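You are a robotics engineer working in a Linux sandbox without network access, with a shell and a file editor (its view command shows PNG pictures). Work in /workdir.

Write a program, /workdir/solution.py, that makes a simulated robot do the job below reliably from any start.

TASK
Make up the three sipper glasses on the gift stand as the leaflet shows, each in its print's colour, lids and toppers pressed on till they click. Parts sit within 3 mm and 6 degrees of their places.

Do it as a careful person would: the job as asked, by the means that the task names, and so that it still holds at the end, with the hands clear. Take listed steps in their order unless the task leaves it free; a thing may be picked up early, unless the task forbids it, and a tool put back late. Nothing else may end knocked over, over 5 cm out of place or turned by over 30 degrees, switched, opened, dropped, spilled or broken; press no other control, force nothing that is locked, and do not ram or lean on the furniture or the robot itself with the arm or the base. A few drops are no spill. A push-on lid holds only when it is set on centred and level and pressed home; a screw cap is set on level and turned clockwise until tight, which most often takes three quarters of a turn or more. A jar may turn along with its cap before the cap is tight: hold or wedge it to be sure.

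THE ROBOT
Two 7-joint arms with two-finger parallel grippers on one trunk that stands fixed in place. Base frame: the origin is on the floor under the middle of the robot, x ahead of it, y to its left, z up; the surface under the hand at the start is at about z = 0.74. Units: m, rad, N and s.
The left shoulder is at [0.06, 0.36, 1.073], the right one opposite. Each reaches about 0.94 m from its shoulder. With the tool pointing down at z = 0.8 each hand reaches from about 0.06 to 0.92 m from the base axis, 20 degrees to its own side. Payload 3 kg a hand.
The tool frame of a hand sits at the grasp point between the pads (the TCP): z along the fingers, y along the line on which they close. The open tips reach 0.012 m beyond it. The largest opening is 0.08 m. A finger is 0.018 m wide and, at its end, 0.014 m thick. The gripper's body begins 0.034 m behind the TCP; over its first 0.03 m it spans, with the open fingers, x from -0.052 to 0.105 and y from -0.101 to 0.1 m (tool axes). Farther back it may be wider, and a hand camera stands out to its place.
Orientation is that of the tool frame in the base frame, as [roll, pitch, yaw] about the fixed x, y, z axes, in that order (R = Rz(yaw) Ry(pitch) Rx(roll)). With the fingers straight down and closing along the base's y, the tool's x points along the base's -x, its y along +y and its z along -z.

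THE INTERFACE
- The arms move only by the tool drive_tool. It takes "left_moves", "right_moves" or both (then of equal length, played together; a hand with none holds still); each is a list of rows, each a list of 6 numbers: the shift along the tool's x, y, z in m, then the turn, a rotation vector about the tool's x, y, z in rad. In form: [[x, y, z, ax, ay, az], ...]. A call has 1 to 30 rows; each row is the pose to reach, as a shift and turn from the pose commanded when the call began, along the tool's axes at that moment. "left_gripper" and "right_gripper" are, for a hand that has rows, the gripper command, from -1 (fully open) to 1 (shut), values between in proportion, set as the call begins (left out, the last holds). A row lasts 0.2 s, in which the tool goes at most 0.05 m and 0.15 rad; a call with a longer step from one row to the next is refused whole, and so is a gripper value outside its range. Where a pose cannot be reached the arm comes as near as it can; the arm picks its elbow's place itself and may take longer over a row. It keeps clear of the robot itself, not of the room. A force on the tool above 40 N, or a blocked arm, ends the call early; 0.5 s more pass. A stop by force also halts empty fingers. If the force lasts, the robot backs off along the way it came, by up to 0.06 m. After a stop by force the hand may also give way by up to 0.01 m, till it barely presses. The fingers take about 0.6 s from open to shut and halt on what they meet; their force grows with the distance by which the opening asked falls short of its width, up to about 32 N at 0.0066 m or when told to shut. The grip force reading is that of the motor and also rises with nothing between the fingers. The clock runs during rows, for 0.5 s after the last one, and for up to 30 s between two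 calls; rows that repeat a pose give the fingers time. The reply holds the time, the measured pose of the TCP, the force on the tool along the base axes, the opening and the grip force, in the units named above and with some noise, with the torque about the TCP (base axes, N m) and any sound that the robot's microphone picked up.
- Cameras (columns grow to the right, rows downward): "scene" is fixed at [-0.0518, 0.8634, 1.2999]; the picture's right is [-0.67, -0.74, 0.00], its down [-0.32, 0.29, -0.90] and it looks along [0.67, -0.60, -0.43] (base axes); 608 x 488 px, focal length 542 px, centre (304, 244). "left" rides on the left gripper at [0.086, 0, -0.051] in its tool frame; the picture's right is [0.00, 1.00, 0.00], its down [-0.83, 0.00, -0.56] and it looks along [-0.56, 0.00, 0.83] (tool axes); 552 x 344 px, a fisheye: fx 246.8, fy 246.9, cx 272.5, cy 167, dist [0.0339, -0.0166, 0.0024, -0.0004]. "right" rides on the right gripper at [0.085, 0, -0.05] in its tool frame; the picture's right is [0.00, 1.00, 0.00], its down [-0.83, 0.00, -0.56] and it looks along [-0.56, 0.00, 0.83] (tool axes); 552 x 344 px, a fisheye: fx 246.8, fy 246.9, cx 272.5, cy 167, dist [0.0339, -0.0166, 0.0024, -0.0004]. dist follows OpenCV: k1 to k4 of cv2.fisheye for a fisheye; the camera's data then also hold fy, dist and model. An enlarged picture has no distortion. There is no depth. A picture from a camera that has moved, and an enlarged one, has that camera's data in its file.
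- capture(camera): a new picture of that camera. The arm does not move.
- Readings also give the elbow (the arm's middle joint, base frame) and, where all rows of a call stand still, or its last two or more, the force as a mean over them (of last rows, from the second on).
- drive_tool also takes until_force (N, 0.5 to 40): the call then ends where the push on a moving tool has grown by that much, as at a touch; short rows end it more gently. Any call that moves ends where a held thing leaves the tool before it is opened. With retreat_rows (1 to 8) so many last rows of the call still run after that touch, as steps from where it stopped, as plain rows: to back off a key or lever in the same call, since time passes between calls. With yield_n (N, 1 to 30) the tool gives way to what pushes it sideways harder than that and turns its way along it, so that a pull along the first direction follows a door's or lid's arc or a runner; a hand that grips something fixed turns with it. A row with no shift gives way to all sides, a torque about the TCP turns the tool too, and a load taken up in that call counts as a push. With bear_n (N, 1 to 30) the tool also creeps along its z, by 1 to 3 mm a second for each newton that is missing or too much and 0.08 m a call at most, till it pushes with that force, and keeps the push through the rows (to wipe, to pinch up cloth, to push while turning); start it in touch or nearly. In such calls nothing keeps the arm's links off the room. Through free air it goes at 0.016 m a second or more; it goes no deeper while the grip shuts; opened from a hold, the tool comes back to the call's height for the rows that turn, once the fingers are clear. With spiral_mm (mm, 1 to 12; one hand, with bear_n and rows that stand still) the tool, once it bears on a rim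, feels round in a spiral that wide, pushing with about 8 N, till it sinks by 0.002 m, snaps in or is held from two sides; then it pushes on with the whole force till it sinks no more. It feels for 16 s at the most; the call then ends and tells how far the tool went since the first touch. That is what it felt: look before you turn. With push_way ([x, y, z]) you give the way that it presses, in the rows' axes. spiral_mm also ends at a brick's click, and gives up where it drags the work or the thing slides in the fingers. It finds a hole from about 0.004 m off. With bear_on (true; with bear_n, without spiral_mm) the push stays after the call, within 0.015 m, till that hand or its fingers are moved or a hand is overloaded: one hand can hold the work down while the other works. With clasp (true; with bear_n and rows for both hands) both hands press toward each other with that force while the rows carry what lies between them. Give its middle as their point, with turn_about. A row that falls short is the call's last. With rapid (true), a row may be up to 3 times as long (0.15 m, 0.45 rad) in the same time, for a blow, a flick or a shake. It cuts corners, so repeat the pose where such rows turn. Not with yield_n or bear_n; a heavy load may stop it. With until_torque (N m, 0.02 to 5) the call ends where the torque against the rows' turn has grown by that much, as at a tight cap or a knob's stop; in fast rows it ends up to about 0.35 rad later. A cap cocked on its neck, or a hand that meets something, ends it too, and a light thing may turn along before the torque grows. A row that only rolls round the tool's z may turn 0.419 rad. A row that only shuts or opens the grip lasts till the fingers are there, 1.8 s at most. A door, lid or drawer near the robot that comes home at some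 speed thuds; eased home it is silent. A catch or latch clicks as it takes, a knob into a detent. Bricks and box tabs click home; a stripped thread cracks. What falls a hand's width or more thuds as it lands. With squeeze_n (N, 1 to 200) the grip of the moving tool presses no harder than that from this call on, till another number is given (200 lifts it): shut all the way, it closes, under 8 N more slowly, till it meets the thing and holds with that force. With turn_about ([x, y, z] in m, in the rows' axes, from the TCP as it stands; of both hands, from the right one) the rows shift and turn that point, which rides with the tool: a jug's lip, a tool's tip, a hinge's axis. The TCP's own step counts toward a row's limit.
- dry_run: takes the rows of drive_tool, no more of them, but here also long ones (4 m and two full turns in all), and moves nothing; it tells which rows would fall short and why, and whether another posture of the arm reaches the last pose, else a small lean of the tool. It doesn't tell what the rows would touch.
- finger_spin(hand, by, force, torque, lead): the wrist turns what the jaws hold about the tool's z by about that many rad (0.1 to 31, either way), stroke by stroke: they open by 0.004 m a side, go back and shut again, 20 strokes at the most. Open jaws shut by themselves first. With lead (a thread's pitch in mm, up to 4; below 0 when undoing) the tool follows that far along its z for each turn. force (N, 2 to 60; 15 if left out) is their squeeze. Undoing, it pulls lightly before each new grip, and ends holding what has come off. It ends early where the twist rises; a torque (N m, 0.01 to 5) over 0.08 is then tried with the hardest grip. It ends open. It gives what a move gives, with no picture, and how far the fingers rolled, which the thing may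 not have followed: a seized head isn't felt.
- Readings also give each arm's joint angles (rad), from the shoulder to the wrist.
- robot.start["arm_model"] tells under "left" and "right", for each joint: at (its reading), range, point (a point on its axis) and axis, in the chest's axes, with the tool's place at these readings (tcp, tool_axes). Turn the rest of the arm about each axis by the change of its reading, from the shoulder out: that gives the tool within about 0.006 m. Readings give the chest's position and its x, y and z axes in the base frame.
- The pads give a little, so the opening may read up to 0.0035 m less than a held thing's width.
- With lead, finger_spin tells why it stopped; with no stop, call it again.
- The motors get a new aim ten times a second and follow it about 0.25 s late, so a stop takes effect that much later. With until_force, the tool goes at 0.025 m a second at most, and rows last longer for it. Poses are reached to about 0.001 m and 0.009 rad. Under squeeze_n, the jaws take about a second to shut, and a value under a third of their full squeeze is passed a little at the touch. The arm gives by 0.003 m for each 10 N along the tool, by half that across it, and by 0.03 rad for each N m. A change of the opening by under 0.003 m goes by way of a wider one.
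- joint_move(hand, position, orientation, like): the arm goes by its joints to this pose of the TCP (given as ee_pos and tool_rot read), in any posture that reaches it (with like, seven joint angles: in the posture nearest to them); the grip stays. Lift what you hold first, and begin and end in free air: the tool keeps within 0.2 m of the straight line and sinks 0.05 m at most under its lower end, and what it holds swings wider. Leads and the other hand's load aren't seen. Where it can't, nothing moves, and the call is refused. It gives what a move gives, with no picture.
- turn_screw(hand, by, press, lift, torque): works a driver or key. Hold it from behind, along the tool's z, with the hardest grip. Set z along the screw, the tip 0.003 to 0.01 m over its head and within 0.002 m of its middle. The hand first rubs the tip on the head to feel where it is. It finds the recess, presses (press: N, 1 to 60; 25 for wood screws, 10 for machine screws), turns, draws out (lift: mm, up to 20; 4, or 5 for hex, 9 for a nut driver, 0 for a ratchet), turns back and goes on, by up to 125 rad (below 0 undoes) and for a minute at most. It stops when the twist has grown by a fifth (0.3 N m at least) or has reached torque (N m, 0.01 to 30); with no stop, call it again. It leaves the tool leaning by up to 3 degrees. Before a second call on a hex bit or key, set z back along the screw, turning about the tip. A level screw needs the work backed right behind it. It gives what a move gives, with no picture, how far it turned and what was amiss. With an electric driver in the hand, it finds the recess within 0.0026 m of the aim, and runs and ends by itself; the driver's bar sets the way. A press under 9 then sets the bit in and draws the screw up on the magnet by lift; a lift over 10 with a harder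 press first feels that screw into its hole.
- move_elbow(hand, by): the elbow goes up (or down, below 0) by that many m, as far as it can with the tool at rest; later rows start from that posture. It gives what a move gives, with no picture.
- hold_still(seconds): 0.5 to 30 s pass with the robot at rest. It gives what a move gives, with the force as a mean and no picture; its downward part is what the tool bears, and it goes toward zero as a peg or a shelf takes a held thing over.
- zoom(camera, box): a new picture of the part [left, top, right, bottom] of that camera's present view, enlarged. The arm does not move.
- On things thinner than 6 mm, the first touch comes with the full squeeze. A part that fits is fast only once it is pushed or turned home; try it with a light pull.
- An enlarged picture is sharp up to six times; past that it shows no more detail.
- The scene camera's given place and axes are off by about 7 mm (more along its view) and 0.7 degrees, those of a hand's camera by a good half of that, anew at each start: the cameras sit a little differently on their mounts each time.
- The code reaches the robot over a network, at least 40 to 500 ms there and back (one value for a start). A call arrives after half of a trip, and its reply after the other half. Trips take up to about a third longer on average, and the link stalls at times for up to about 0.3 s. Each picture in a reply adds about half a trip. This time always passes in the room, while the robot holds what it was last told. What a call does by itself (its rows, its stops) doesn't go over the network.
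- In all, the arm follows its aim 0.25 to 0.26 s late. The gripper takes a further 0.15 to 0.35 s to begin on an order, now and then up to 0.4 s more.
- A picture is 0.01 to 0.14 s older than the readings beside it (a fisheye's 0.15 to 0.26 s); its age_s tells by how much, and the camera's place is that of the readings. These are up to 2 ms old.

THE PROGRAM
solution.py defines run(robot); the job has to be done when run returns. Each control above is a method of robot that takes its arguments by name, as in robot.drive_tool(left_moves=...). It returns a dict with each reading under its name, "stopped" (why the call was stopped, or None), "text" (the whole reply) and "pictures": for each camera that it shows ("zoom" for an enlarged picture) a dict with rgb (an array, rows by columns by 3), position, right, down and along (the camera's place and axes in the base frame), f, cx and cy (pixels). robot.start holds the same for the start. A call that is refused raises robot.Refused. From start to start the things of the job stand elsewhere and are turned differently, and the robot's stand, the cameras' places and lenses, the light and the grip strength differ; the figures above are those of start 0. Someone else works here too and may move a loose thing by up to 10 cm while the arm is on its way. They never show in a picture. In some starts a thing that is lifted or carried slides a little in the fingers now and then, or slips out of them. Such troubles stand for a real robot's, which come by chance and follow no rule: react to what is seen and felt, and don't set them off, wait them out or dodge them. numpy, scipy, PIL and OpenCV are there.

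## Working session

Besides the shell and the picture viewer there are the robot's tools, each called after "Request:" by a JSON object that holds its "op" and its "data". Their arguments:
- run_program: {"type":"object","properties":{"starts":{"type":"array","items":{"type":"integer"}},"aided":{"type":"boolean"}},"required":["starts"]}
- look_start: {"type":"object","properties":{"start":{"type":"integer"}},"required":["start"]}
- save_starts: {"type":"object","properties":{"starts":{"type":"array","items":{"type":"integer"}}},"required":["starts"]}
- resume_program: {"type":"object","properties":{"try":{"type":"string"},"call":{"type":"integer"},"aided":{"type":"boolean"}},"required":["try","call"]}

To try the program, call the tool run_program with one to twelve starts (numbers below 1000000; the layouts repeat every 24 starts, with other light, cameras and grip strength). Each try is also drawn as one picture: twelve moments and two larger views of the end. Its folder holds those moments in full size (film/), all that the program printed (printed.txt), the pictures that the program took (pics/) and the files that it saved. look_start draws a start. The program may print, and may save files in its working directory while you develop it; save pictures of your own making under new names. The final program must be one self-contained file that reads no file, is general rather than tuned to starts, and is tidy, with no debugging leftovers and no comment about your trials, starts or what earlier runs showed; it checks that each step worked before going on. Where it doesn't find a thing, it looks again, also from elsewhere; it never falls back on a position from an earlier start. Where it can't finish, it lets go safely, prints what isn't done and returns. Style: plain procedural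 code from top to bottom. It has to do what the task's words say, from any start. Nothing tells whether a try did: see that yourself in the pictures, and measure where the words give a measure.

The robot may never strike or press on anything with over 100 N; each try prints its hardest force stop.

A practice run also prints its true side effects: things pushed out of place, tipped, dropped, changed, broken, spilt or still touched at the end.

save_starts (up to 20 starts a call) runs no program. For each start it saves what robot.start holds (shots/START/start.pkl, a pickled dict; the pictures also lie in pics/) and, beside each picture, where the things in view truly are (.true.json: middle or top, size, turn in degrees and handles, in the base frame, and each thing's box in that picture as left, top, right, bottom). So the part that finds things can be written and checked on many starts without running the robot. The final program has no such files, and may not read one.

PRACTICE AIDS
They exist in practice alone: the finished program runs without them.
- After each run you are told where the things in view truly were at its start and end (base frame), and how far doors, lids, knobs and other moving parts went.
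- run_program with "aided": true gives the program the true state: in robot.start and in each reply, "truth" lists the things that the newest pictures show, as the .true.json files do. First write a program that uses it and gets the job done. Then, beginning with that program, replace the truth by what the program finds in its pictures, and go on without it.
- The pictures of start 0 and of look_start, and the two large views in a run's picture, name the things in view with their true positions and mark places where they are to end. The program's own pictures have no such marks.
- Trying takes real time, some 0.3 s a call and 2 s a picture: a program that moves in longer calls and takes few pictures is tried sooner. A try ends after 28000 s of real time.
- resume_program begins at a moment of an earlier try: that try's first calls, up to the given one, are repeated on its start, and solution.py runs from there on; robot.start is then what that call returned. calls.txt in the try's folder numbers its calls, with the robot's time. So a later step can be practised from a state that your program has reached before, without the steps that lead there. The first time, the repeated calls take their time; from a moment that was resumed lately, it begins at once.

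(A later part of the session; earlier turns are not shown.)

```bash
cd /workdir; cat dev/p1*.py
```

```text
"""Make up three sipper glasses on the gift stand, step by step as the leaflet shows."""
import functools
import itertools

import cv2
import numpy as np
from scipy import ndimage
from scipy.optimize import least_squares
from scipy.spatial import KDTree
from scipy.spatial.transform import Rotation

# ------------------------------------------------------------------ the robot

HANDS = ("left", "right")
SIDE = {"left": 1, "right": -1}
UP = np.array([0.0, 0.0, 1.0])
FINGERS_DOWN = np.diag([-1.0, 1.0, -1.0])
OPEN = 0.08
ARM_REACH = 0.714                      # shoulder to wrist, a little short of stretched
WRIST_RANGE = np.radians([-205, 110])  # of the left hand; the right one is its mirror image

robot = None
state = {}


def unit(v):
    return v / np.maximum(np.linalg.norm(v, axis=-1, keepdims=True), 1e-12)


def turn(vector):
    return cv2.Rodrigues(np.asarray(vector, float))[0]


def turn_vector(R):
    return Rotation.from_matrix(R).as_rotvec()


def angle(a, b):
    return np.degrees(np.arccos(np.clip(unit(a) @ unit(b), -1, 1)))


def shortest_turn(a, b):
    """The rotation vector that takes direction a to direction b."""
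    normal = np.cross(a, b)
    if np.linalg.norm(normal) < 1e-9:
        normal = np.cross(a, [0.6, 0.8, 0.01])
    return unit(normal) * np.radians(angle(a, b))


def heading(v):
    return np.arctan2(v[1], v[0])


def tool(yaw, pitch=0.0):
    """Fingers down and camera toward the robot at (0, 0); a pitch above 0 raises the camera."""
    return turn(UP * yaw) @ FINGERS_DOWN @ turn([0, np.radians(pitch), 0])


def shoulder(hand):
    return np.array([0.06, 0.36 * SIDE[hand], 1.073])


def lean_and_yaw(hand, p, R):
    """Split a tool orientation into a lean and a yaw, the yaw on the wrist's own branch."""
    lean = shortest_turn(-UP, R[:, 2])
    yaw = heading(-(turn(lean).T @ R)[:, 0])
    middle = heading(p - shoulder(hand)) + SIDE[hand] * WRIST_RANGE.mean()
    return lean, middle + (yaw - middle + np.pi) % (2 * np.pi) - np.pi


def wrist(hand, p, R):
    """The middle of the wrist with the tool at this pose."""
    flange = p - 0.207 * R[:, 2]
    toward = shoulder(hand) - flange
    return flange + 0.088 * unit(toward - (toward @ R[:, 2]) * R[:, 2])


def stretch(hand, p, R):
    return np.linalg.norm(wrist(hand, p, R) - shoulder(hand))


def forearm_axes(hand, p, R):
    """Along the forearm toward the raised elbow, across it and up from it, as columns."""
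    toward = shoulder(hand) - wrist(hand, p, R)
    length = np.linalg.norm(toward)
    bend = 0.21 + np.arccos(min((length ** 2 + 0.393 ** 2 - 0.327 ** 2) / (2 * length * 0.393), 1))
    return turn(UP * heading(toward)) @ turn([0, -np.arcsin(toward[2] / length) - bend, 0])


def wrist_turn(hand, p, R):
    return SIDE[hand] * (lean_and_yaw(hand, p, R)[1] - heading(p - shoulder(hand)))


def reaches(hand, p, R):
    return (0.25 < stretch(hand, p, R) < ARM_REACH
            and WRIST_RANGE[0] < wrist_turn(hand, p, R) < WRIST_RANGE[1])


def measured(hand):
    reply = state["reply"]
    return (np.array(reply[hand + "_ee_pos"]),
            Rotation.from_euler("xyz", reply[hand + "_tool_rot"]).as_matrix())


def finger_gap(hand):
    return state["reply"][hand + "_finger_gap"]


def raised(pose, by):
    return pose[0] + by * UP, pose[1]


def poses_through(hand, waypoints, step=0.04, swing=0.14):
    """Poses along straight lines from the first waypoint on, at most a step (m) and a swing (rad) apart."""
    poses = []
    for start, end in zip(waypoints, waypoints[1:]):
        (lean0, yaw0), (lean1, yaw1) = lean_and_yaw(hand, *start), lean_and_yaw(hand, *end)
        n = np.ceil(max(np.linalg.norm(end[0] - start[0]) / step,
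                        (np.linalg.norm(lean1 - lean0) + abs(yaw1 - yaw0)) / swing) - 1e-3)
        poses += [(start[0] + s / n * (end[0] - start[0]),
                   turn(lean0 + s / n * (lean1 - lean0)) @ tool(yaw0 + s / n * (yaw1 - yaw0)))
                  for s in np.arange(1, n + 1)]
    return poses or waypoints[-1:]


def rows_for(hand, poses):
    p0, R0 = measured(hand)
    return {hand + "_moves": [np.r_[R0.T @ (p - p0), turn_vector(R0.T @ R)].tolist() for p, R in poses]}


def drive(hand, poses, gap=None, **options):
    """Play the poses as rows. True if they ran to their end."""
    if gap is not None:
        options[hand + "_gripper"] = float(np.clip(1 - 2 * gap / OPEN, -1, 1))
    while poses:
        R0 = measured(hand)[1]
        count = next((i for i, (_, R) in enumerate(poses[:30]) if np.trace(R0.T @ R) < -0.8), 30)
        batch, poses = poses[:count], poses[count:]
        reply = state["reply"] = robot.drive_tool(**rows_for(hand, batch), **options)
        state["heard"] += str(reply.get("heard", ""))
        p, R = measured(hand)
        if reply["stopped"] or np.linalg.norm(p - batch[-1][0]) > 0.015 or np.trace(R.T @ batch[-1][1]) < 2.99:
            return False
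        if poses:
            poses[:1] = poses_through(hand, [(p, R), poses[0]])
    return True


def move(hand, waypoints, gap=None):
    """Go through the waypoints in free air and ease into the last one."""
    poses = [measured(hand)] + poses_through(hand, [measured(hand)] + waypoints)
    (before, _), (p, R) = poses[-2:]
    return drive(hand, poses[1:-1] + [(p + s * (before - p), R) for s in (0.25, 0.06, 0)], gap)


def line_up(hand, point, target):
    """Bring a point of the tool frame over the target while sinking by 3 mm; the joints' steps average out."""
    for share in (1, 1 / 2, 1 / 3):
        p, R = measured(hand)
        drive(hand, [(p + (target - p - R @ point) * [share, share, 0] - 0.001 * UP, R)] * 2)


def lower(hand, depth, force):
    """Go straight down, gently. True if the tool touched something on the way."""
    start = measured(hand)
    return not drive(hand, poses_through(hand, [start, raised(start, -depth)], max(0.0015, depth / 29)),
                     until_force=force)


def set_fingers(hand, gap):
    drive(hand, [measured(hand)] * 3, gap)


def can_take(hand, pose):
    """Whether the arm can come down to the pose; unless that is plain, the robot is asked."""
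    if angle(pose[1][:, 2], -UP) < 21 and 0.4 < stretch(hand, *pose) < 0.7 and -2.3 < wrist_turn(hand, *pose) < 1.3:
        return True
    poses = poses_through(hand, [measured(hand), raised(pose, 0.1), pose], 0.2, 0.6)
    return f"{hand} hand would fall short" not in robot.dry_run(**rows_for(hand, poses[:30]))


# ------------------------------------------------------------------ the hand cameras

def begin(machine):
    global robot
    robot = machine
    state.clear()
    state.update(reply=robot.start, heard="", mount={}, lens={}, mount_error={}, white={})
    for hand in HANDS:
        p, R = measured(hand)
        lens = state["lens"][hand] = robot.start["pictures"][hand]
        state["mount"][hand] = (R.T @ (lens["position"] - p), R.T @ camera_axes(lens))
        state["mount_error"][hand] = np.zeros(6)
        state["white"][hand] = table_white(lens["rgb"])


def table_white(rgb):
    """The camera's colour cast, from the bright and nearly grey pixels of the table."""
    pixels = rgb.reshape(-1, 3).astype(np.float32) + 1
    grey = pixels[pixels.min(1) > 0.72 * pixels.max(1)]
    white = np.median(grey[grey.sum(1) > np.percentile(grey.sum(1), 60)], axis=0)
    return (white / white.max()).astype(np.float32)


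def camera_axes(picture):
    u, _, vt = np.linalg.svd(np.array([picture["right"], picture["down"], picture["along"]]).T)
    return u @ vt


def fisheye_pixels(hand, pose, points):
    """Where the points would show in the hand's fisheye with the tool at this pose."""
    lens, (offset, axes) = state["lens"][hand], state["mount"][hand]
    q = ((np.atleast_2d(points) - pose[0]) @ pose[1] - offset) @ axes
    off_axis = np.arctan2(np.hypot(q[:, 0], q[:, 1]), q[:, 2])
    bent = off_axis * np.polyval(np.r_[lens["dist"][::-1], 1], off_axis ** 2)
    return [lens["cx"], lens["cy"]] + lens["f"] * bent[:, None] * unit(q[:, :2])


def zoom(hand, box):
    """An enlarged picture, with the tool's pose and opening at the time."""
    picture = robot.zoom(camera=hand, box=[int(round(x)) for x in box])["pictures"]["zoom"]
    return dict(picture, hand=hand, pose=measured(hand), gap=finger_gap(hand),
                axes=camera_axes(picture))


def zoom_on(hand, points, margin):
    """An enlarged picture of the points and the margin (m) around them."""
    around = np.atleast_2d(points)[:, None] + margin * np.vstack([np.eye(3), -np.eye(3)])
    pixels = fisheye_pixels(hand, measured(hand), around.reshape(-1, 3))
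    low, high = pixels.min(0), pixels.max(0)
    size = np.array(state["lens"][hand]["rgb"].shape[1::-1])
    half = np.clip((high - low).max() / 2, 46, 150)
    middle = np.clip((low + high) / 2, half, size - half)
    return zoom(hand, np.r_[middle - half, middle + half])


def camera(picture):
    """The true place and axes of the camera, as far as its mount has been measured."""
    error = state["mount_error"][picture["hand"]]
    return picture["position"] + picture["axes"] @ error[:3], picture["axes"] @ turn(error[3:])


def project(picture, points):
    place, axes = camera(picture)
    q = (points - place) @ axes
    return picture["f"] * q[..., :2] / np.maximum(q[..., 2:], 1e-3) + [picture["cx"], picture["cy"]]


def rays(picture, pixels):
    flat = (np.asarray(pixels, float) - [picture["cx"], picture["cy"]]) / picture["f"]
    return unit(np.concatenate([flat, np.ones_like(flat[..., :1])], -1)) @ camera(picture)[1].T


def at_height(picture, pixels, z):
    place, way = camera(picture)[0], rays(picture, pixels)
    return place + way * (z - place[2]) / np.minimum(way[..., 2:], -1e-3)
```

```bash
cd /workdir; cat dev/p2*.py
```

```text
# ------------------------------------------------------------------ the parts

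TABLE = 0.74
MAT = 0.749
COLOURS = ("purple", "pink", "yellow")
HUES = {"purple": (240, 300), "pink": (305, 355), "yellow": (28, 65), "wood": (15, 55), "teal": (150, 215)}


def tubes(*rows):
    """A shape made of upright tubes (x, y, inner radius, outer radius, bottom, top), given in mm."""
    return np.array(rows, float) / 1000


POCKETS = {"purple": -0.082, "pink": 0.0, "yellow": 0.082}
PETALS = [(9.2 * np.cos(a), 9.2 * np.sin(a), 0, 4.4, 1.7, 8.4) for a in np.arange(6) * np.pi / 3]
SHAPES = {
    "stand": tubes(*[(1000 * x, 0, *size) for x in POCKETS.values()
                     for size in ((29.6, 34, -1.3, 6.6), (0, 29.6, -2, 0))]),
    "boot": tubes((0, 0, 25.6, 28.7, -10.8, 10.5), (0, 0, 0, 25.6, -10.8, -8.5)),
    "glass": tubes((0, 0, 23.2, 24.9, -36.5, 43), (0, 0, 0, 24.7, -43, -36.5)),
    "lid": tubes((0, 0, 4.6, 26.5, -2, 8.9), (0, 0, 4.6, 22, -9, -2)),
    "straw": tubes((0, 0, 2.9, 4.05, -66, 45.4), (0, 0, 2.9, 4.25, 45.4, 50.5), (0, 0, 2.9, 4.05, 50.5, 65.4)),
    "topper": tubes((0, 0, 4.3, 8, -9, 1.7), (0, 0, 0, 9.2, 1.7, 8.4), (0, 0, 0, 4.3, 8.4, 9), *PETALS),
    "holder": tubes((0, 0, 4.6, 12, -15, 15)),
}


def thing(kind, colour, p, R=np.eye(3)):
    return dict(kind=kind, colour=colour, p=np.array(p, float), R=R)


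def half_height(kind):
    return SHAPES[kind][:, 5].max() / 2 - SHAPES[kind][:, 4].min() / 2


def radius(kind):
    shape = SHAPES[kind]
    return (np.hypot(shape[:, 0], shape[:, 1]) + shape[:, 3]).max()


def tilt(part):
    return angle(part["R"][:, 2], UP)


def circle(n):
    a = np.arange(n) * 2 * np.pi / n
    return np.c_[np.cos(a), np.sin(a), np.zeros(n)]


def inside(kind, points):
    shape = SHAPES[kind]
    r, z = np.linalg.norm(points[:, None, :2] - shape[:, :2], axis=-1), points[:, 2:]
    return ((r >= shape[:, 2]) & (r <= shape[:, 3]) & (z >= shape[:, 4]) & (z <= shape[:, 5])).any(-1)


@functools.lru_cache(None)
def rims(kind):
    """Points on the round edges of a shape, and the edges' directions there."""
    points, outward = [], []
    for x, y, inner, outer, bottom, top in SHAPES[kind]:
        for r in (inner, outer)[int(inner == 0):]:
            ring = circle(int(4000 * r) + 24)
            points += [[x, y, z] + r * ring for z in (bottom, top)]
            outward += [ring, ring]
    points, outward = np.vstack(points), np.vstack(outward)
    solid = sum(inside(kind, points + a * outward + b * UP) for a in (-5e-5, 5e-5) for b in (-5e-5, 5e-5))
    return points[solid % 2 == 1], np.cross(UP, outward[solid % 2 == 1])


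def hand_boxes(gap):
    """The hand as boxes in the tool frame, each with its range in x, y and z."""
    g = gap * 500
    finger = [(-9, 9, g, g + 14.5, -6, 12), (-10, 10, g + 8, g + 22, -16, -6), (-11, 11, g + 12, g + 27, -34, -16)]
    other = [(a, b, -d, -c, e, f) for a, b, c, d, e, f in finger]
    body = [(-21, 21, -102, 102, -60, -34), (-29, 29, -102, 102, -150, -60), (-53, -29, -30, 30, -84, -46),
            (72, 106, -14, 14, -88, -53), (29, 80, -8, 8, -100, -70), (-45, 45, -45, 45, -260, -100)]
    return np.reshape(finger + other + body, (-1, 3, 2)) / 1000


# ------------------------------------------------------------------ fitting a shape to pictures

def develop(picture):
    """Add to a picture its colour masks and the strength of its sharp edges by direction."""
    soft = cv2.GaussianBlur(picture["rgb"].astype(np.float32) / 255, (0, 0), 0.9)
    balanced = soft / state["white"][picture["hand"]]
    hue, saturation, value = cv2.split(cv2.cvtColor(balanced, cv2.COLOR_RGB2HSV))
    masks = {name: (hue > low) & (hue < high) & (saturation > 0.3) & (value > 0.04)
             for name, (low, high) in HUES.items()}
    masks["yellow"] &= balanced[..., 1] - balanced[..., 2] > 0.34 * balanced[..., 0]
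    masks["wood"] &= ~masks["yellow"]
    light = cv2.GaussianBlur(soft.max(2), (0, 0), 6) + 0.06
    dx, dy = (cv2.Sobel(soft, cv2.CV_32F, i, 1 - i) / (8 * light[..., None]) for i in (1, 0))
    tensor = np.dstack([(dx * dx).sum(2), (dx * dy).sum(2), (dy * dy).sum(2)])
    steep = np.sqrt(tensor[..., 0] + tensor[..., 2]) + 1e-6
    sharp = np.maximum(steep - 0.8 * cv2.morphologyEx(steep, cv2.MORPH_OPEN, np.ones((7, 7))), 0)
    sharp /= 0.006 + 1.5 * np.median(steep) + 3.0 / picture["f"]
    picture.update(masks=masks, hue=hue, saturation=saturation, value=value, sharp=sharp, maps={},
                   clear=np.pad(np.ones(np.subtract(value.shape, 6), np.float32), 3),
                   edges=np.float32(tensor * ((sharp / steep) ** 2)[..., None]))
    return picture


def sample(image, pixels):
    flat = pixels.reshape(-1, 2).astype(np.float32)
    padded = np.zeros((len(flat) // 512 * 512 + 512, 2), np.float32)
    padded[:len(flat)] = flat
    values = cv2.remap(np.asarray(image, np.float32), padded.reshape(-1, 512, 2), None, cv2.INTER_LINEAR)
    return values.reshape(len(padded), -1)[:len(flat)].reshape(pixels.shape[:-1] + image.shape[2:])


def edge_strength(edges, nx, ny):
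    """How strong the edges are that run across this normal."""
    across = edges[..., 0] * nx * nx + 2 * edges[..., 1] * nx * ny + edges[..., 2] * ny * ny
    along = edges[..., 0] + edges[..., 2] - across
    return np.sqrt(np.maximum(across - 2 * along, 0))


def trust(strength):
    return 1 - 1.5 / (strength * np.sqrt(strength) + 1.5)


def in_frame(picture, pixels, margin=3):
    size = picture["rgb"].shape[1::-1]
    return ((pixels > margin) & (pixels < np.subtract(size, margin))).all(-1)


def pixel_size(picture, p):
    place, axes = camera(picture)
    return max((p - place) @ axes[:, 2], 0.02) / picture["f"]


def behind_hand(picture, points):
    """Which points the hand's own fingers and body hide from its camera."""
    p, R = picture["pose"]
    eye = (camera(picture)[0] - p) @ R
    way = ((points - p) @ R - eye)[:, None, :] + 1e-9
    boxes = hand_boxes(picture["gap"] + 0.0005)[:7]
    near, far = (boxes[..., 0] - 0.0007 - eye) / way, (boxes[..., 1] + 0.0007 - eye) / way
    enter, leave = np.minimum(near, far).max(-1), np.maximum(near, far).min(-1)
    return ((enter < leave) & (enter < 1) & (leave > 0)).any(-1)


def behind(picture, part, points, skin=0.00012):
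    """Which points the part, less a skin, hides from the camera."""
    shape = SHAPES[part["kind"]]
    way = ((camera(picture)[0] - points) @ part["R"])[:, None, :] + 1e-9
    points = (points - part["p"]) @ part["R"]
    start, flat = points[:, None, :2] - shape[:, :2], way[..., :2]
    t0, t1 = ((z - points[:, 2:]) / way[..., 2] for z in (shape[:, 4] + skin, shape[:, 5] - skin))
    first, last = np.maximum(np.minimum(t0, t1), 0), np.minimum(np.maximum(t0, t1), 1)
    nearest = np.clip(-(start * flat).sum(-1) / (flat * flat).sum(-1), first, np.maximum(first, last))
    a, b, c = (np.linalg.norm(start + t[..., None] * flat, axis=-1) for t in (first, nearest, last))
    return ((first < last) & (b < shape[:, 3] - skin) & (np.maximum(a, c) > shape[:, 2] + skin)).any(-1)


def outline(picture, part, others=()):
    """The part's edges that the picture can show: points, pixels and normals in the picture."""
    p, R = part["p"], part["R"]
    eye = (camera(picture)[0] - p) @ R
    points, tangents = ([column] for column in rims(part["kind"]))
    for x, y, _, r, bottom, top in SHAPES[part["kind"]]:
        toward = eye[:2] - [x, y]
        heights = np.linspace(bottom, top, int(60 * np.sqrt(top - bottom) + 100 * (top - bottom)) + 2)[1:-1]
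        for sign in (1, -1) if np.hypot(*toward) > r else ():
            a = heading(toward) + sign * np.arccos(r / np.hypot(*toward))
            points.append([x + r * np.cos(a), y + r * np.sin(a), 0] + heights[:, None] * UP)
            tangents.append(np.tile(UP, (len(heights), 1)))
    points, tangents = p + np.vstack(points) @ R.T, np.vstack(tangents) @ R.T
    shown = sample(picture["clear"], project(picture, points)) > 0.99
    shown[shown] = ~behind(picture, part, points[shown])
    shown[shown] = ~behind_hand(picture, points[shown])
    for other in others:
        shown[shown] = ~behind(picture, other, points[shown], -0.0005)
    pixels = project(picture, points[shown])
    along = unit(project(picture, points[shown] + 1e-4 * tangents[shown]) - pixels)
    return points[shown], pixels, along @ [[0, 1], [-1, 0]]


def edge_maps(picture, cell):
    """The picture's edges in eight directions, blurred, in cells of so many pixels."""
    if cell not in picture["maps"]:
        edges = cv2.blur(picture["edges"], (cell, cell))[::cell, ::cell] * np.float32(cell)
        picture["maps"][cell] = np.array([
            cv2.GaussianBlur(trust(edge_strength(edges, float(np.cos(a)), float(np.sin(a)))), (0, 0), 1)
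            for a in np.arange(8) * np.pi / 8])
    return picture["maps"][cell]


def slide(pictures, part, shifts, others=()):
    """The part, moved by that one of the shifts which lays most of its outline on edges."""
    total, count = np.zeros(len(shifts)), 10
    for picture in pictures:
        points, _, normals = (column[::2] for column in outline(picture, part, others))
        cell = int(np.clip(0.0009 / pixel_size(picture, part["p"]), 1, 8))
        maps = edge_maps(picture, cell)
        place, axes = camera(picture)
        q = np.float32((points - place) @ axes).T[:, None] + np.float32(shifts @ axes).T[..., None]
        u, v = (np.clip(q[i] / q[2] * (picture["f"] / cell) + picture[middle] / cell + 0.5, 0, maps.shape[2 - i] - 1)
                .astype(np.int32) for i, middle in enumerate(("cx", "cy")))
        direction = np.round(heading(normals.T) * 8 / np.pi).astype(np.int32) % 8
        total += maps.take((direction * maps.shape[1] + v) * maps.shape[2] + u).sum(1)
        count += len(points)
    return dict(part, p=part["p"] + shifts[total.argmax()], score=total.max() / count)


def grid(reach, step=0.002):
    steps = step * np.arange(-round(reach / step), round(reach / step) + 1)
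    return np.array([(x, y, 0) for x in steps for y in steps if np.hypot(x, y) <= reach + step / 2])


def cube(reach, step):
    return np.vstack([grid(reach, step) + UP * z for z in step * np.arange(-2, 3)])


def edge_offsets(picture, part, others, window):
    """For each outline point the distance (m) to the edge nearby, its weight and its change with the pose."""
    points, pixels, normals = outline(picture, part, others)
    size = pixel_size(picture, part["p"])
    width = max(window / size, 1.2)
    steps = np.linspace(-2 * width, 2 * width, 2 * int(np.clip(3 * width, 5, 30)) + 1)
    edges = sample(picture["edges"], pixels[:, None] + steps[:, None] * normals[:, None])
    strength = edge_strength(edges, normals[:, :1], normals[:, 1:])
    peak = (strength[:, 1:-1] >= strength[:, :-2]) & (strength[:, 1:-1] > strength[:, 2:])
    merit = peak * trust(strength[:, 1:-1]) * np.exp(-0.5 * (steps[1:-1] / width) ** 2)
    rows, best = np.arange(len(points)), merit.argmax(1)
    a, b, c = (strength[rows, best + i] for i in range(3))
    offset = steps[best + 1] + (steps[1] - steps[0]) * np.clip((a - c) / (2 * (a - 2 * b + c) - 1e-9), -0.5, 0.5)
    slope = np.stack([((project(picture, points + 1e-4 * e) - pixels) * normals).sum(1) for e in np.eye(3)], 1)
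    slope *= size / 1e-4
    return offset * size, merit[rows, best], np.c_[slope, np.cross(points - part["p"], slope)]


def fit(pictures, part, doubt, others=(), frame=np.eye(3), windows=(1.5, 1.2, 1, 0.7, 0.5, 0.35, 0.3, 0.3)):
    """Pull a part onto the pictures' edges; its score is the share of its outline that lies on them.

    doubt: how far the given pose may be off along (mm) and about (degrees) the frame's axes.
    """
    both = np.kron(np.eye(2), frame)
    prior = both @ np.diag(np.r_[np.divide(doubt[:3], 1000), np.radians(doubt[3:])] ** -2.0) @ both.T
    start = part
    for window in np.divide(windows, 1000):
        found = [edge_offsets(picture, part, others, window) for picture in pictures]
        offset, weight, slope = (np.concatenate(column) for column in zip(*found))
        if len(offset) < 20:
            return dict(start, score=0.0)
        score = weight.mean()
        weight = weight / (0.0003 + window / 2) ** 2
        away = np.r_[part["p"] - start["p"], turn_vector(part["R"] @ start["R"].T)]
        step = np.linalg.solve(slope.T @ (slope * weight[:, None]) + prior,
                               slope.T @ (weight * offset) - prior @ away)
        part = dict(part, p=part["p"] + step[:3], R=turn(step[3:]) @ part["R"], score=score)
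    return part


def colour_agreement(pictures, part, others):
    """How well the part's colour fills its outline and ends there."""
    agreed = [[False]]
    for picture in pictures:
        _, pixels, normals = outline(picture, part, others)
        step = normals * max(0.0012 / pixel_size(picture, part["p"]), 2)
        beside = np.vstack([pixels + step, pixels - step])
        place = camera(picture)[0]
        far = place + rays(picture, beside) * (np.linalg.norm(part["p"] - place) + 0.08)
        covered = behind(picture, part, far)
        judged = ~behind_hand(picture, far)
        for other in others:
            judged &= covered | ~behind(picture, other, far, -0.001)
        agreed.append(((sample(picture["masks"][part["colour"]], beside) > 0.5) == covered)[judged])
    return np.concatenate(agreed).mean()


def edges_explained(pictures, part, others):
    """The share of the edges on the part's surface that its outline accounts for."""
    explained, total = 0.0, 1e-6
    for picture in pictures:
        pixels = np.int32(outline(picture, part, others)[1] + 0.5)
        if len(pixels) > 2:
            left, top, width, height = cv2.boundingRect(pixels)
            strong = trust(picture["sharp"][top:top + height, left:left + width] / 2) ** 2
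            within, drawn = np.zeros((2, height, width), np.uint8)
            cv2.fillConvexPoly(within, cv2.convexHull(pixels - [left, top]), 1)
            drawn[pixels[:, 1] - top, pixels[:, 0] - left] = 1
            reach = 1.6 + 0.0006 / pixel_size(picture, part["p"])
            near = cv2.distanceTransform(1 - drawn, cv2.DIST_L2, 3) < reach
            within &= picture["masks"][part["colour"]][top:top + height, left:left + width]
            explained += (strong * within * near).sum()
            total += (strong * within).sum()
    return explained / total


def best_match(pictures, guesses, shifts, doubt, others=(), frame=np.eye(3), tries=3):
    """Slide every guess over the pictures, fit the most promising ones and give the best."""
    def judged(part):
        painted = part["kind"] != "glass" and part["colour"]
        if not painted:
            return part
        return dict(part, score=part["score"] * colour_agreement(pictures, part, others)
                    * edges_explained(pictures, part, others))

    slid = sorted((slide(pictures, guess, shifts, others) for guess in guesses), key=by_score)
    slid = sorted(map(judged, slid[:8 * tries]), key=by_score)
    return min((judged(fit(pictures, guess, doubt, others, frame)) for guess in slid[:tries]), key=by_score)


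def by_score(part):
    return -part["score"]
```

```bash
cd /workdir; cat dev/p3*.py
```

```text
# ------------------------------------------------------------------ finding the things

HINT = 0.12     # the least score that is worth a closer look
FOUND = 0.3     # the least score that counts as a sighting
SURE = {"boot": 0.6, "glass": 0.65, "lid": 0.65, "straw": 0.4, "topper": 0.52}
CORNERS = list(itertools.product((0, 1), repeat=3))
CELL = 0.004
CELLS = np.dstack(np.meshgrid(np.arange(0.15, 1.2, CELL), np.arange(-0.75, 0.9, CELL), [MAT], indexing="ij"))
STAND_HEIGHT = 0.752
TABLE_DEPTH = 0.69


@functools.lru_cache(None)
def resting_turns(kind):
    """The ways a part may rest: upright, propped on an edge, on its side or upside down."""
    tilts = {"topper": (0, 18, 72, 90, 162, 180), "glass": (0, 90), "straw": (90,)}
    rolls = range(0, 60, 15) if kind == "topper" else (0,)
    turns = []
    for lean in np.radians(tilts.get(kind, (0, 10, 22, 90, 160, 180))):
        count = int(np.sin(lean) * (60 if kind in ("glass", "straw") else 24)) + 1
        turns += [turn(UP * way) @ turn([0, lean, 0]) @ turn(UP * np.radians(roll))
                  for way in np.arange(count) * 2 * np.pi / count for roll in rolls[::1 + (count > 12)]]
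    return turns


def drop(kind, R):
    """How far a part reaches below its middle."""
    return -(rims(kind)[0] @ R[2]).min()


@functools.lru_cache(None)
def skin_points(kind):
    """Points about 5 mm apart on the outside of a shape."""
    points = []
    for x, y, inner, outer, bottom, top in SHAPES[kind]:
        rings = [(outer, z) for z in np.linspace(bottom, top, int((top - bottom) / 0.006) + 2)]
        rings += [(r, z) for r in np.arange(inner, outer - 0.003, 0.007) for z in (bottom, top)]
        points += [[x, y, z] + r * circle(int(1200 * r) + 4) for r, z in rings]
    if kind == "stand":
        points += [list(itertools.product(np.linspace(-0.125, 0.125, 36), np.linspace(-0.046, 0.046, 14), [-0.001]))]
    return np.vstack(points)


def surface(part):
    return part["p"] + skin_points(part["kind"]) @ part["R"].T


def hand_corners(pose, gap):
    return pose[0] + hand_boxes(gap)[:, [0, 1, 2], CORNERS] @ pose[1].T


def on_table(p, margin=0.0):
    near, far, right, left = state["table"]
    return ((p[..., 0] > near + margin) & (p[..., 0] < far - margin)
            & (p[..., 1] > right + margin) & (p[..., 1] < left - margin))


def cover(picture, points, grow):
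    """The pixels that the hull of the points covers."""
    place, axes = camera(picture)
    points = points[(points - place) @ axes[:, 2] > 0.02]
    mask = np.zeros(picture["rgb"].shape[:2], np.uint8)
    if len(points):
        hull = cv2.convexHull(np.int32(np.clip(project(picture, points), -20000, 20000)))
        cv2.fillConvexPoly(mask, hull, 1)
        cv2.polylines(mask, [hull], True, 1, 1 + int(2 * grow / pixel_size(picture, points.mean(0))))
    return mask > 0


def unexplained(picture, known, grow=0.002):
    """The pixels that show neither the hand, the leaflet nor a known thing."""
    if "free" not in picture:
        picture["free"] = ~np.any([cover(picture, box, 0.001)
                                   for box in hand_corners(picture["pose"], picture["gap"])[:7]], 0)
    free = picture["free"] & ~cover(picture, state["leaflet"], 0.004)
    for part in known:
        free &= ~cover(picture, surface(part), grow)
    return free


def overhead(pictures, layer, known=(), height=MAT):
    """A map of the table: for each cell, the mean of that layer of the pictures that show it."""
    total = np.zeros(CELLS.shape[:2] + (2,), np.float32)
    for picture in pictures:
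        free = unexplained(picture, known)
        total += sample(np.dstack([layer(picture) * free, free]), project(picture, CELLS + UP * (height - MAT)))
    return total[..., 0] / np.maximum(total[..., 1], 0.5)


def find_table(pictures):
    """The near, far, right and left edge of the table, where its light top meets the dark floor."""
    def light(picture):
        grey = picture["value"] * (picture["saturation"] < 0.2)
        return (grey > 0.5 * np.percentile(grey, 90)) | picture["masks"]["teal"]

    top = overhead(pictures, light)
    xs, ys = CELLS[:, 0, 0], CELLS[0, :, 1]
    rise = ndimage.gaussian_filter1d(top[:, abs(ys - 0.05) < 0.45].mean(1), 2, order=1)
    near = xs[(rise * (xs < 0.65)).argmax()]
    rise = ndimage.gaussian_filter1d(top[abs(xs - near - 0.2) < 0.18].mean(0), 2, order=1)
    return near, near + TABLE_DEPTH, ys[(rise * (ys < -0.33)).argmax()], ys[(rise * (ys > 0.43)).argmin()]


def triangulate(pictures):
    """Points in space, from details that two of the pictures share."""
    details = []
    for picture in pictures:
        spots, looks = cv2.SIFT_create(600).detectAndCompute(cv2.cvtColor(picture["rgb"], cv2.COLOR_RGB2GRAY), None)
        if len(spots) > 1:
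            details.append((camera(picture)[0], rays(picture, [spot.pt for spot in spots]), looks))
    points = [np.zeros((0, 3))]
    for (a, rays_a, looks_a), (b, rays_b, looks_b) in itertools.combinations(details, 2):
        pairs = np.array([(m.queryIdx, m.trainIdx) for m in cv2.BFMatcher(crossCheck=True).match(looks_a, looks_b)])
        u, v = rays_a[pairs[:, 0]], rays_b[pairs[:, 1]]
        normal = np.cross(u, v)
        spread = (normal ** 2).sum(1) + 1e-12
        distance = (np.cross(b - a, v) * normal).sum(1) / spread
        points.append((a + u * distance[:, None])[(abs(unit(normal) @ (b - a)) < 0.002) & (spread > 0.02)])
    return np.vstack(points)


def find_leaflet(pictures):
    """Points on the leaflet, a tent card 0.42 m wide whose printed side leans back by 30 degrees."""
    points = triangulate(pictures)
    points = points[(points[:, 2] > TABLE + 0.025) & (points[:, 2] < TABLE + 0.26) & on_table(points)]
    printed, axes = points[:0], None
    for yaw in np.radians(np.arange(-45, 45, 0.5)):
        trial = turn(UP * yaw) @ turn([0, np.radians(30), 0])
        depth = points @ trial[:, 0]
        level = abs(depth[:, None] - depth) < 0.003
        if len(points) and level.sum(1).max() > len(printed):
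            printed, axes = points[level[level.sum(1).argmax()]], trial
    if len(printed) < 10:
        return np.zeros((0, 3))
    _, across, slant = axes.T
    foot = printed.mean(0) + slant * (TABLE - printed[:, 2].mean()) / slant[2]
    low, high = np.percentile((printed - foot) @ across, [5, 95])
    middles = np.arange(min(high - 0.21, 0), max(low + 0.21, 0.001), 0.001)
    lines = middles[:, None] + [-0.21, -0.202, -0.101, 0, 0.101, 0.202, 0.21]
    ruled = foot + lines[..., None, None] * across + np.linspace(0.01, 0.13, 30)[:, None] * slant
    ink = sum(sample(trust(cv2.blur(picture["sharp"], (3, 3))), project(picture, ruled)) for picture in pictures)
    foot = foot + middles[ink.sum((1, 2)).argmax()] * across
    front = np.array([foot + a * across + b * slant
                      for a in np.linspace(-0.21, 0.21, 36) for b in np.linspace(0, 0.29, 25)])
    back = front + 2 * (0.29 - (front - foot) @ slant)[:, None] * slant * [1, 1, 0]
    return np.vstack([front, back[::2]])


def edges_on_table(picture):
    pixels = np.dstack(np.meshgrid(*map(np.arange, picture["clear"].shape[::-1])))
    return trust(picture["sharp"]) * picture["clear"] * on_table(at_height(picture, pixels, TABLE), 0.008)


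def find_mats(pictures, known):
    """A map of the cells that the two mats cover, from the rectangles of their rims."""
    lines = overhead(pictures, lambda picture: cv2.blur(edges_on_table(picture), (5, 5)), known)
    mats = np.zeros_like(lines)
    for _ in range(2):
        matches = []
        for width, yaw in itertools.product((0.188, 0.204), range(-10, 11)):
            corners = cv2.boxPoints(((40, 40), (width / CELL, 0.262 / CELL), yaw))
            rim = cv2.polylines(np.zeros((81, 81), np.float32), [np.int32(corners * 8)], True, 1, shift=3)
            _, vote, _, middle = cv2.minMaxLoc(cv2.filter2D(lines * (1 - mats), -1, rim / rim.sum()))
            matches.append((vote, corners - 40 + middle))
        vote, corners = max(matches, key=lambda match: match[0])
        if vote > 0.2:
            cv2.fillConvexPoly(mats, np.int32(corners * 8), 1, shift=3)
    return cv2.dilate(mats, np.ones((3, 3)))


def ground(points):
    """The height of the table or mat under the points."""
    return np.where(sample(state["mats"], (points[..., 1::-1] - CELLS[0, 0, 1::-1]) / CELL) > 0.5, MAT, TABLE)


def find_stand(pictures, load):
    """The stand, as a wooden board with a purple, a pink and a yellow place in a row."""
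    maps = {name: overhead(pictures, lambda picture: picture["masks"][name]) for name in COLOURS + ("wood",)}
    marks = [("wood", x, y) for x in np.linspace(-0.115, 0.115, 9) for y in (-0.038, 0.038)]
    marks += [(colour, POCKETS[colour] + x, y) for colour in COLOURS for x, y, _ in 0.016 * circle(6)]
    middles = np.argwhere((cv2.blur(maps["wood"], (25, 25)) > 0.15) & on_table(CELLS))
    yaws = np.radians(np.arange(0, 360, 3))
    votes = np.zeros((len(yaws), len(middles)))
    for row, yaw in zip(votes, yaws):
        for name, x, y in marks:
            row += sample(maps[name], (middles + turn(UP * yaw)[:2, :2] @ [x, y] / CELL)[:, ::-1]) / len(marks)
    if votes.size == 0 or votes.max() < 0.45:
        return None
    i, j = np.unravel_index(votes.argmax(), votes.shape)
    p = np.r_[CELLS[tuple(middles[j])][:2], STAND_HEIGHT]
    guesses = [thing("stand", None, p, turn(UP * (yaws[i] + a))) for a in np.radians(np.arange(-6, 7, 1.5))]
    views = sorted(pictures, key=lambda picture: -in_view(picture, guesses[0]))[:2]
    return best_match(views, guesses, grid(0.01, 0.001), [3, 3, 0.1, 0.01, 0.01, 2], load)


def peaks(density, blur, least):
    """The places on the table where a blurred map is highest, the best one first."""
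    density = cv2.GaussianBlur(density, (0, 0), blur / CELL)
    top = (density == ndimage.maximum_filter(density, 7)) & (density > least) & on_table(CELLS)
    return CELLS[top][np.argsort(-density[top])][:8]


def guesses_for(pictures, kind, colour, known):
    """Groups of poses to try, one group for each place where the pictures hint at such a part."""
    def paint(picture):
        return picture["masks"][colour]

    alike = [part for part in known if part["colour"] == colour or part["kind"] == "stand"]
    groups = []
    if kind == "glass":
        places = peaks(overhead(pictures, edges_on_table, known, MAT + 0.015), 0.014, 0.06)
    elif kind == "straw":
        column = sum(overhead(pictures, paint, alike, MAT + z) for z in np.linspace(0.035, 0.105, 6)) / 6
        groups = [[thing(kind, colour, p + UP * half_height(kind))] for p in peaks(column, 0.002, 0.25)]
        places = peaks(overhead(pictures, paint, alike), 0.035, 0.035)
    else:
        places = peaks(overhead(pictures, paint, alike, MAT + 0.007), radius(kind) / 2, 0.45)
    return groups + [[thing(kind, colour, np.r_[p[:2], (TABLE + MAT) / 2 + drop(kind, R)], R)
                      for R in resting_turns(kind)] for p in places]


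def blanked(picture, mask):
    """A copy of the picture in which the masked pixels count as hidden."""
    clear = picture["clear"] * ~mask
    return dict(picture, clear=clear, edges=picture["edges"] * clear[..., None], maps={})


def in_view(picture, part):
    """The share of the part that lies within the picture and clear of the hand."""
    points = surface(part)[::7]
    return (sample(picture["clear"], project(picture, points)) * ~behind_hand(picture, points)).mean()


def views_of(pictures, part):
    """Up to three pictures of one hand that show the part well."""
    shares = [(in_view(picture, part) - 20 * pixel_size(picture, part["p"]), i) for i, picture in enumerate(pictures)]
    good = [pictures[i] for share, i in sorted(shares, reverse=True) if share > 0.6 * max(shares)[0] > 0.1]
    return max(([picture for picture in good if picture["hand"] == hand][:3] for hand in HANDS), key=len)


def around(part, known):
    return [other for other in known if other is not part and np.linalg.norm(other["p"] - part["p"]) < 0.2]


def find(pictures, kind, colour, known):
    """Sightings of such a part that are none of the known things, the best one first."""
    if kind == "glass":
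        pictures = [blanked(picture, ~unexplained(picture, known, 0.003)
                            | ndimage.binary_dilation(picture["masks"]["wood"], iterations=2)) for picture in pictures]
    flat = grid(0.035, 0.0025) if kind == "glass" else grid(0.009, 0.0015)
    shifts = np.vstack([flat + UP * z for z in np.linspace(-0.5, 0.5, 3) * (MAT - TABLE)])
    doubt = [4, 4, 1, 1, 1, 1] if kind == "straw" else [4, 4, 2, 6, 6, 6]
    found = []
    for group in guesses_for(pictures, kind, colour, known):
        views = views_of(pictures, group[0])
        if views:
            part = best_match(views, group, shifts, doubt, around(group[0], known))
            found.append(dict(part, score=part["score"] * max(in_view(view, part) for view in views)))
    return sorted((part for part in found if part["score"] > HINT and on_table(part["p"])), key=by_score)


def print_marks(picture, glass):
    """How much fine print of each colour the picture shows on the band of the glass that is printed."""
    around = circle(392) @ glass["R"].T
    wall = glass["p"] + radius("glass") * around + np.arange(-0.011, 0.026, 0.0004)[:, None, None] * glass["R"][:, 2]
    facing = abs((unit(camera(picture)[0] - wall) * around).sum(-1)) > 0.2
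    strokes = [np.uint8(line) for line in (np.ones((1, 13)), np.ones((13, 1)), np.eye(9), np.eye(9)[::-1])]
    marks = []
    for colour in COLOURS:
        low, high = HUES[colour]
        tinted = np.clip(5 * picture["saturation"] - 0.4, 0, 1) * (picture["value"] > 0.08)
        ink, alike = (sample(tinted * (picture["hue"] > low - wider) * (picture["hue"] < high + wider),
                             project(picture, wall)) for wider in (0, 18))
        coarse = np.max([cv2.morphologyEx(alike, cv2.MORPH_OPEN, line) for line in strokes], 0)
        marks.append((np.maximum(ink - cv2.dilate(coarse, np.ones((3, 3))), 0) * facing).sum())
    return np.array(marks)
```

```bash
cd /workdir; cat dev/p4*.py
```

```text
# ------------------------------------------------------------------ planning the moves

# For each kind: the height on its axis where it is gripped, the band that the pads may touch, its width.
GRIPS = {"boot": (0.011, (-0.010, 0.0105), 0.0574), "glass": (0.029, (-0.036, 0.043), 0.0498),
         "lid": (0.0075, (-0.002, 0.0089), 0.053), "straw": (0.056, (-0.066, 0.065), 0.0081),
         "topper": (0.005, (0.0017, 0.0084), 0.026)}
# What each kind is set on, in the leaflet's order, and how deep a part goes into or over each of these.
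SEATS = {"boot": "stand", "glass": "boot", "lid": "glass", "straw": "lid", "topper": "straw"}
DEPTHS = {"stand": 0.0066, "boot": 0.019, "glass": 0.007, "lid": 0.0904, "straw": 0.010, "holder": 0.030}
PITCHES = sorted(range(-170, 181, 10), key=abs)
STAND = ("stand", None)
ORDER = list(itertools.product(SEATS, COLOURS))
FOREARM = np.array([[[0, 0.3], [-0.06, 0.06], [0, 0]]])  # the flat core of the forearm, from the wrist on
SPARE = 0.011  # how much wider than a part the fingers open


def others(*keys):
    return [part for key, part in state["things"].items() if key not in keys]


def obstacles(*keys):
    """Points on all that is known to stand on the table, these things left out."""
    return np.vstack([state["leaflet"]] + [surface(part) for part in others(*keys)])


def seated(key, below, support):
    """The part as it is to sit on that support."""
    kind, colour = key
    mouth = support["p"] + support["R"] @ [POCKETS[colour] * (kind == "boot"), 0, SHAPES[below[0]][:, 5].max()]
    middle = mouth + UP * (half_height(kind) - DEPTHS[below[0]])
    along = turn(UP * heading(state["things"][STAND]["R"][:, 0]))
    return dict(thing(kind, colour, middle, along), on=below, mouth=mouth)


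def home(key):
    """The part as it is to sit in the finished set."""
    below = STAND if key[0] == "boot" else (SEATS[key[0]], key[1])
    return seated(key, below, state["things"][below] if below in state["done"] | {STAND} else home(below))


def carried(pose, held):
    """A part that is given in the tool frame, in the base frame."""
    return dict(held, p=pose[0] + pose[1] @ held["p"], R=pose[1] @ held["R"])


def in_hand(pose, part):
    return dict(part, p=(part["p"] - pose[0]) @ pose[1], R=pose[1].T @ part["R"])


def box_distances(pose, boxes, points):
    q = np.float32((points - pose[0]) @ pose[1])
    q = q[((q > boxes[..., 0].min(0) - 0.09) & (q < boxes[..., 1].max(0) + 0.09)).all(1)][:, None]
    outside = np.maximum(np.maximum(np.float32(boxes[..., 0]) - q, q - np.float32(boxes[..., 1])), 0)
    return np.sqrt((outside * outside).sum(-1).min(0, initial=1))


def room(hand, pose, gap, points):
    """How far the fingers, and the rest of the hand and the forearm, stay from the points and the furniture."""
    distances = box_distances(pose, hand_boxes(gap), points)
    forearm = box_distances((wrist(hand, *pose), forearm_axes(hand, *pose)), FOREARM, points)[0] - 0.052
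    corners = hand_corners(pose, gap)[6:].reshape(-1, 3)
    _, far, right, left = state["table"]
    return distances[:6].min(), min(distances[6:].min(), forearm, (corners[:, 2] - ground(corners)).min(),
                                    far + 0.02 - corners[:, 0].max(), corners[:, 1].min() - right + 0.025,
                                    left + 0.12 - corners[:, 1].max())


def pose_cost(hand, pose, gap, points):
    """How awkward and tight a pose is; infinite where it is out of reach or hits something."""
    p, R = pose
    if R[2, 2] > -0.42 or not reaches(hand, p, R):
        return np.inf
    fingers, body = room(hand, pose, gap, points)
    if fingers < 0.0015 or body < 0.005:
        return np.inf
    return (3 * max(0, 1 - fingers / 0.008) + 3 * max(0, 1 - body / 0.025) + (angle(R[:, 2], -UP) / 50) ** 2
            + 0.15 * (wrist_turn(hand, p, R) + 0.3) ** 2 + 20 * max(0, stretch(hand, p, R) - 0.67)
            + 4 * max(0, -SIDE[hand] * p[1]))


def cheapest(hand, options, bound=np.inf):
    """Of (cost, pose) pairs under the bound, the cheapest one that the arm can take."""
    ranked = sorted((option for option in options if option[0] < bound), key=lambda option: option[0])
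    return next((option for option in ranked[:4] if can_take(hand, option[1])), (np.inf, None))


def grip_poses(hand, part, pitch):
    """Tool poses that hold the part at this pitch to its axis, with the fingertips just clear of the ground."""
    height, band, width = GRIPS[part["kind"]]
    axis, petals = part["R"][:, 2], part["kind"] == "topper"
    frame = part["R"] if petals else turn(shortest_turn(UP, axis)) @ turn(UP * heading(axis))
    touched = part["p"] + np.linspace(*band, 40)[:, None] * axis
    foot = part["p"][2] - drop(part["kind"], part["R"])
    for yaw in range(0, 360, 30 if petals else 10):
        R = frame @ tool(np.radians(yaw), pitch)
        if R[2, 2] > -0.55 or abs(R[2, 1]) > 0.42:
            continue
        p = part["p"] + height * axis
        inward = R @ unit((shoulder(hand) - p) @ R * [1, 0, 1])
        p = p + inward * np.clip(1.2 * (stretch(hand, p, R) - ARM_REACH + 0.001), 0, 0.02)
        corners = hand_corners((p, R), width + SPARE)[:6]
        floor = foot + (foot < (TABLE + MAT) / 2) * (ground(corners) - TABLE)
        pose = raised((p, R), max(0, (floor + 0.0015 - corners[..., 2]).max()))
        x, _, z = ((touched - pose[0]) @ R).T
        purchase = np.minimum(0.009 - abs(x), 0.009 - abs(z - 0.003)).max()
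        if purchase > 0.001:
            yield 500 * max(0, 0.005 - purchase) + 2 * abs(R[2, 1]) + 1.5 * (petals and yaw % 60 > 0), pose


def put_poses(held, goal):
    """Tool poses that bring the held part to the goal's place and tilt."""
    axis = FINGERS_DOWN @ held["R"][:, 2]
    way = shortest_turn(UP, axis)
    base = turn(unit(way) * np.radians(tilt(goal)) - way) @ FINGERS_DOWN
    first = heading(goal["R"][:, 0]) - heading(base @ held["R"][:, 0])
    for yaw in range(0, 360, 60 if held["kind"] == "topper" and "on" in goal else 15):
        R = turn(UP * (first + np.radians(yaw))) @ base
        yield goal["p"] - R @ held["p"], R


def best_put(hand, held, goal, points, bound=np.inf):
    gap = GRIPS[held["kind"]][2] + SPARE
    floor = goal["p"][2] - drop(goal["kind"], goal["R"]) - 0.005
    return cheapest(hand, [(pose_cost(hand, pose, gap, points), pose) for pose in put_poses(held, goal)
                           if pose[1][2, 2] < -0.42 and hand_corners(pose, gap)[:6, :, 2].min() > floor], bound)


def rests(key, points):
    """Free places where the part can be set down for a better grip, each with what the detour costs."""
    kind, colour = key
    places = []
    for name, holder in state["things"].items():
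        if kind == "straw" and name[0] == "holder" and all(
                np.linalg.norm((part["p"] - holder["p"])[:2]) > 0.018 for part in others(name)):
            places.append((5, seated(key, name, holder)))
    spots = CELLS[::5, ::5][on_table(CELLS[::5, ::5], 0.06)]
    spots = spots[np.ptp(ground(spots[:, None] + 0.05 * circle(16)), axis=1) == 0]
    spots[:, 2] = ground(spots)
    tall = np.vstack([points[points[:, 2] > MAT + 0.03]] + [surface(home(("lid", name))) for name in COLOURS])
    free, wide = (KDTree(cloud[:, :2]).query(spots[:, :2])[0] - radius(kind) for cloud in (points, tall))
    target = home(key)["p"]
    merit = np.minimum(free, 0.04) + np.minimum(wide, 0.13) - 0.05 * np.linalg.norm(spots - target, axis=1)
    tilts = {"straw": [90], "glass": [0, 90], "topper": [0, 80, 95, 110, 180]}.get(kind, [0, 90, 180])
    for hands in (HANDS[:1], HANDS[1:], HANDS):
        good = (free > 0.012) & np.all([abs(np.linalg.norm((spots - shoulder(hand))[:, :2], axis=1) - 0.56) < 0.16
                                        for hand in hands], 0)
        if good.any() and any(np.linalg.norm(target - shoulder(hand)) < 0.88 for hand in hands):
            spot = spots[good][merit[good].argmax()]
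            for R in (turn([0, np.radians(lean), 0]) for lean in tilts):
                lying = thing(kind, colour, spot + UP * drop(kind, R), R)
                idle = tilt(lying) > max(45, tilt(state["things"][key]) - 45)
                places.append((5 + tilt(lying) / 15 + 8 * idle, lying))
    return places


def plan(key, early=False):
    """The best way to move the part: a hand, a grip, and its place or a rest on the way there."""
    part, gap = state["things"][key], GRIPS[key[0]][2] + SPARE
    points = obstacles(key)
    goals = [(0, home(key))] * (not early) + rests(key, points)
    job, bound = None, np.inf
    for pitch, hand in itertools.product(PITCHES, HANDS):
        detours = [detour + (pitch / 17) ** 2 * ("on" in goal) for detour, goal in goals]
        cost, pose = cheapest(hand, [(cost + pose_cost(hand, pose, gap, points), pose)
                                     for cost, pose in grip_poses(hand, part, pitch)], bound - min(detours, default=0))
        for detour, (_, goal) in zip(detours, goals):
            if cost + detour < bound:
                put_cost, put = best_put(hand, in_hand(pose, part), goal, points, bound - cost - detour)
                if put:
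                    job, bound = dict(hand=hand, pose=pose, goal=goal, put=put), cost + detour + put_cost
    return job


def boxed_in(key):
    """Whether the part would be out of reach once those before it stand in their places."""
    now = state["things"]
    state["things"] = {**now, **{earlier: home(earlier) for earlier in ORDER[:ORDER.index(key)]}}
    job = plan(key)
    state["things"] = now
    return job is None


def is_free(hand, pose, gap, points, held=None, margin=0.015):
    """Whether the hand and what it holds keep this margin at the pose."""
    if held:
        skin = surface(held)
        if box_distances(pose, np.array([[skin.min(0), skin.max(0)]]).transpose(0, 2, 1), points)[0] < margin:
            return False
        if (pose[0] + skin @ pose[1].T)[:, 2].min() < MAT + margin:
            return False
    return pose[0][2] > MAT + 0.015 + margin and min(room(hand, pose, gap, points)) > margin


def lifted(hand, pose, gap, points, held=None, margin=0.015):
    """The pose, raised until it is free."""
    while pose[0][2] < 1.1 and not is_free(hand, pose, gap, points, held, margin):
        pose = raised(pose, 0.004)
    return pose


def travel(hand, goal, gap=None, held=None):
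    """Up as far as needed, across and down to the goal. True on arrival."""
    start = measured(hand)
    points = obstacles(held and (held["kind"], held["colour"]))
    inner = state["table"][2] + 0.11
    height = max(start[0][2], goal[0][2])
    while True:
        way = [(np.r_[p[0], max(p[1], limit), height], R)
               for (p, R), limit in ((start, -1), (start, inner), (goal, inner), (goal, -1))]
        if height > 1.08 or all(is_free(hand, pose, max(gap or 0, finger_gap(hand)), points, held)
                                for pose in way[:1] + poses_through(hand, way, 0.015)):
            return move(hand, way + [goal], gap)
        height += 0.012


def park(hand):
    pose = np.array([0.36, 0.38 * SIDE[hand], 1.08]), tool(0)
    if np.linalg.norm(measured(hand)[0] - pose[0]) > 0.02:
        p, R = measured(hand)
        move(hand, [(np.r_[p[:2], 1.08], R), pose])


def other_hand(hand):
    return HANDS[hand == HANDS[0]]
```

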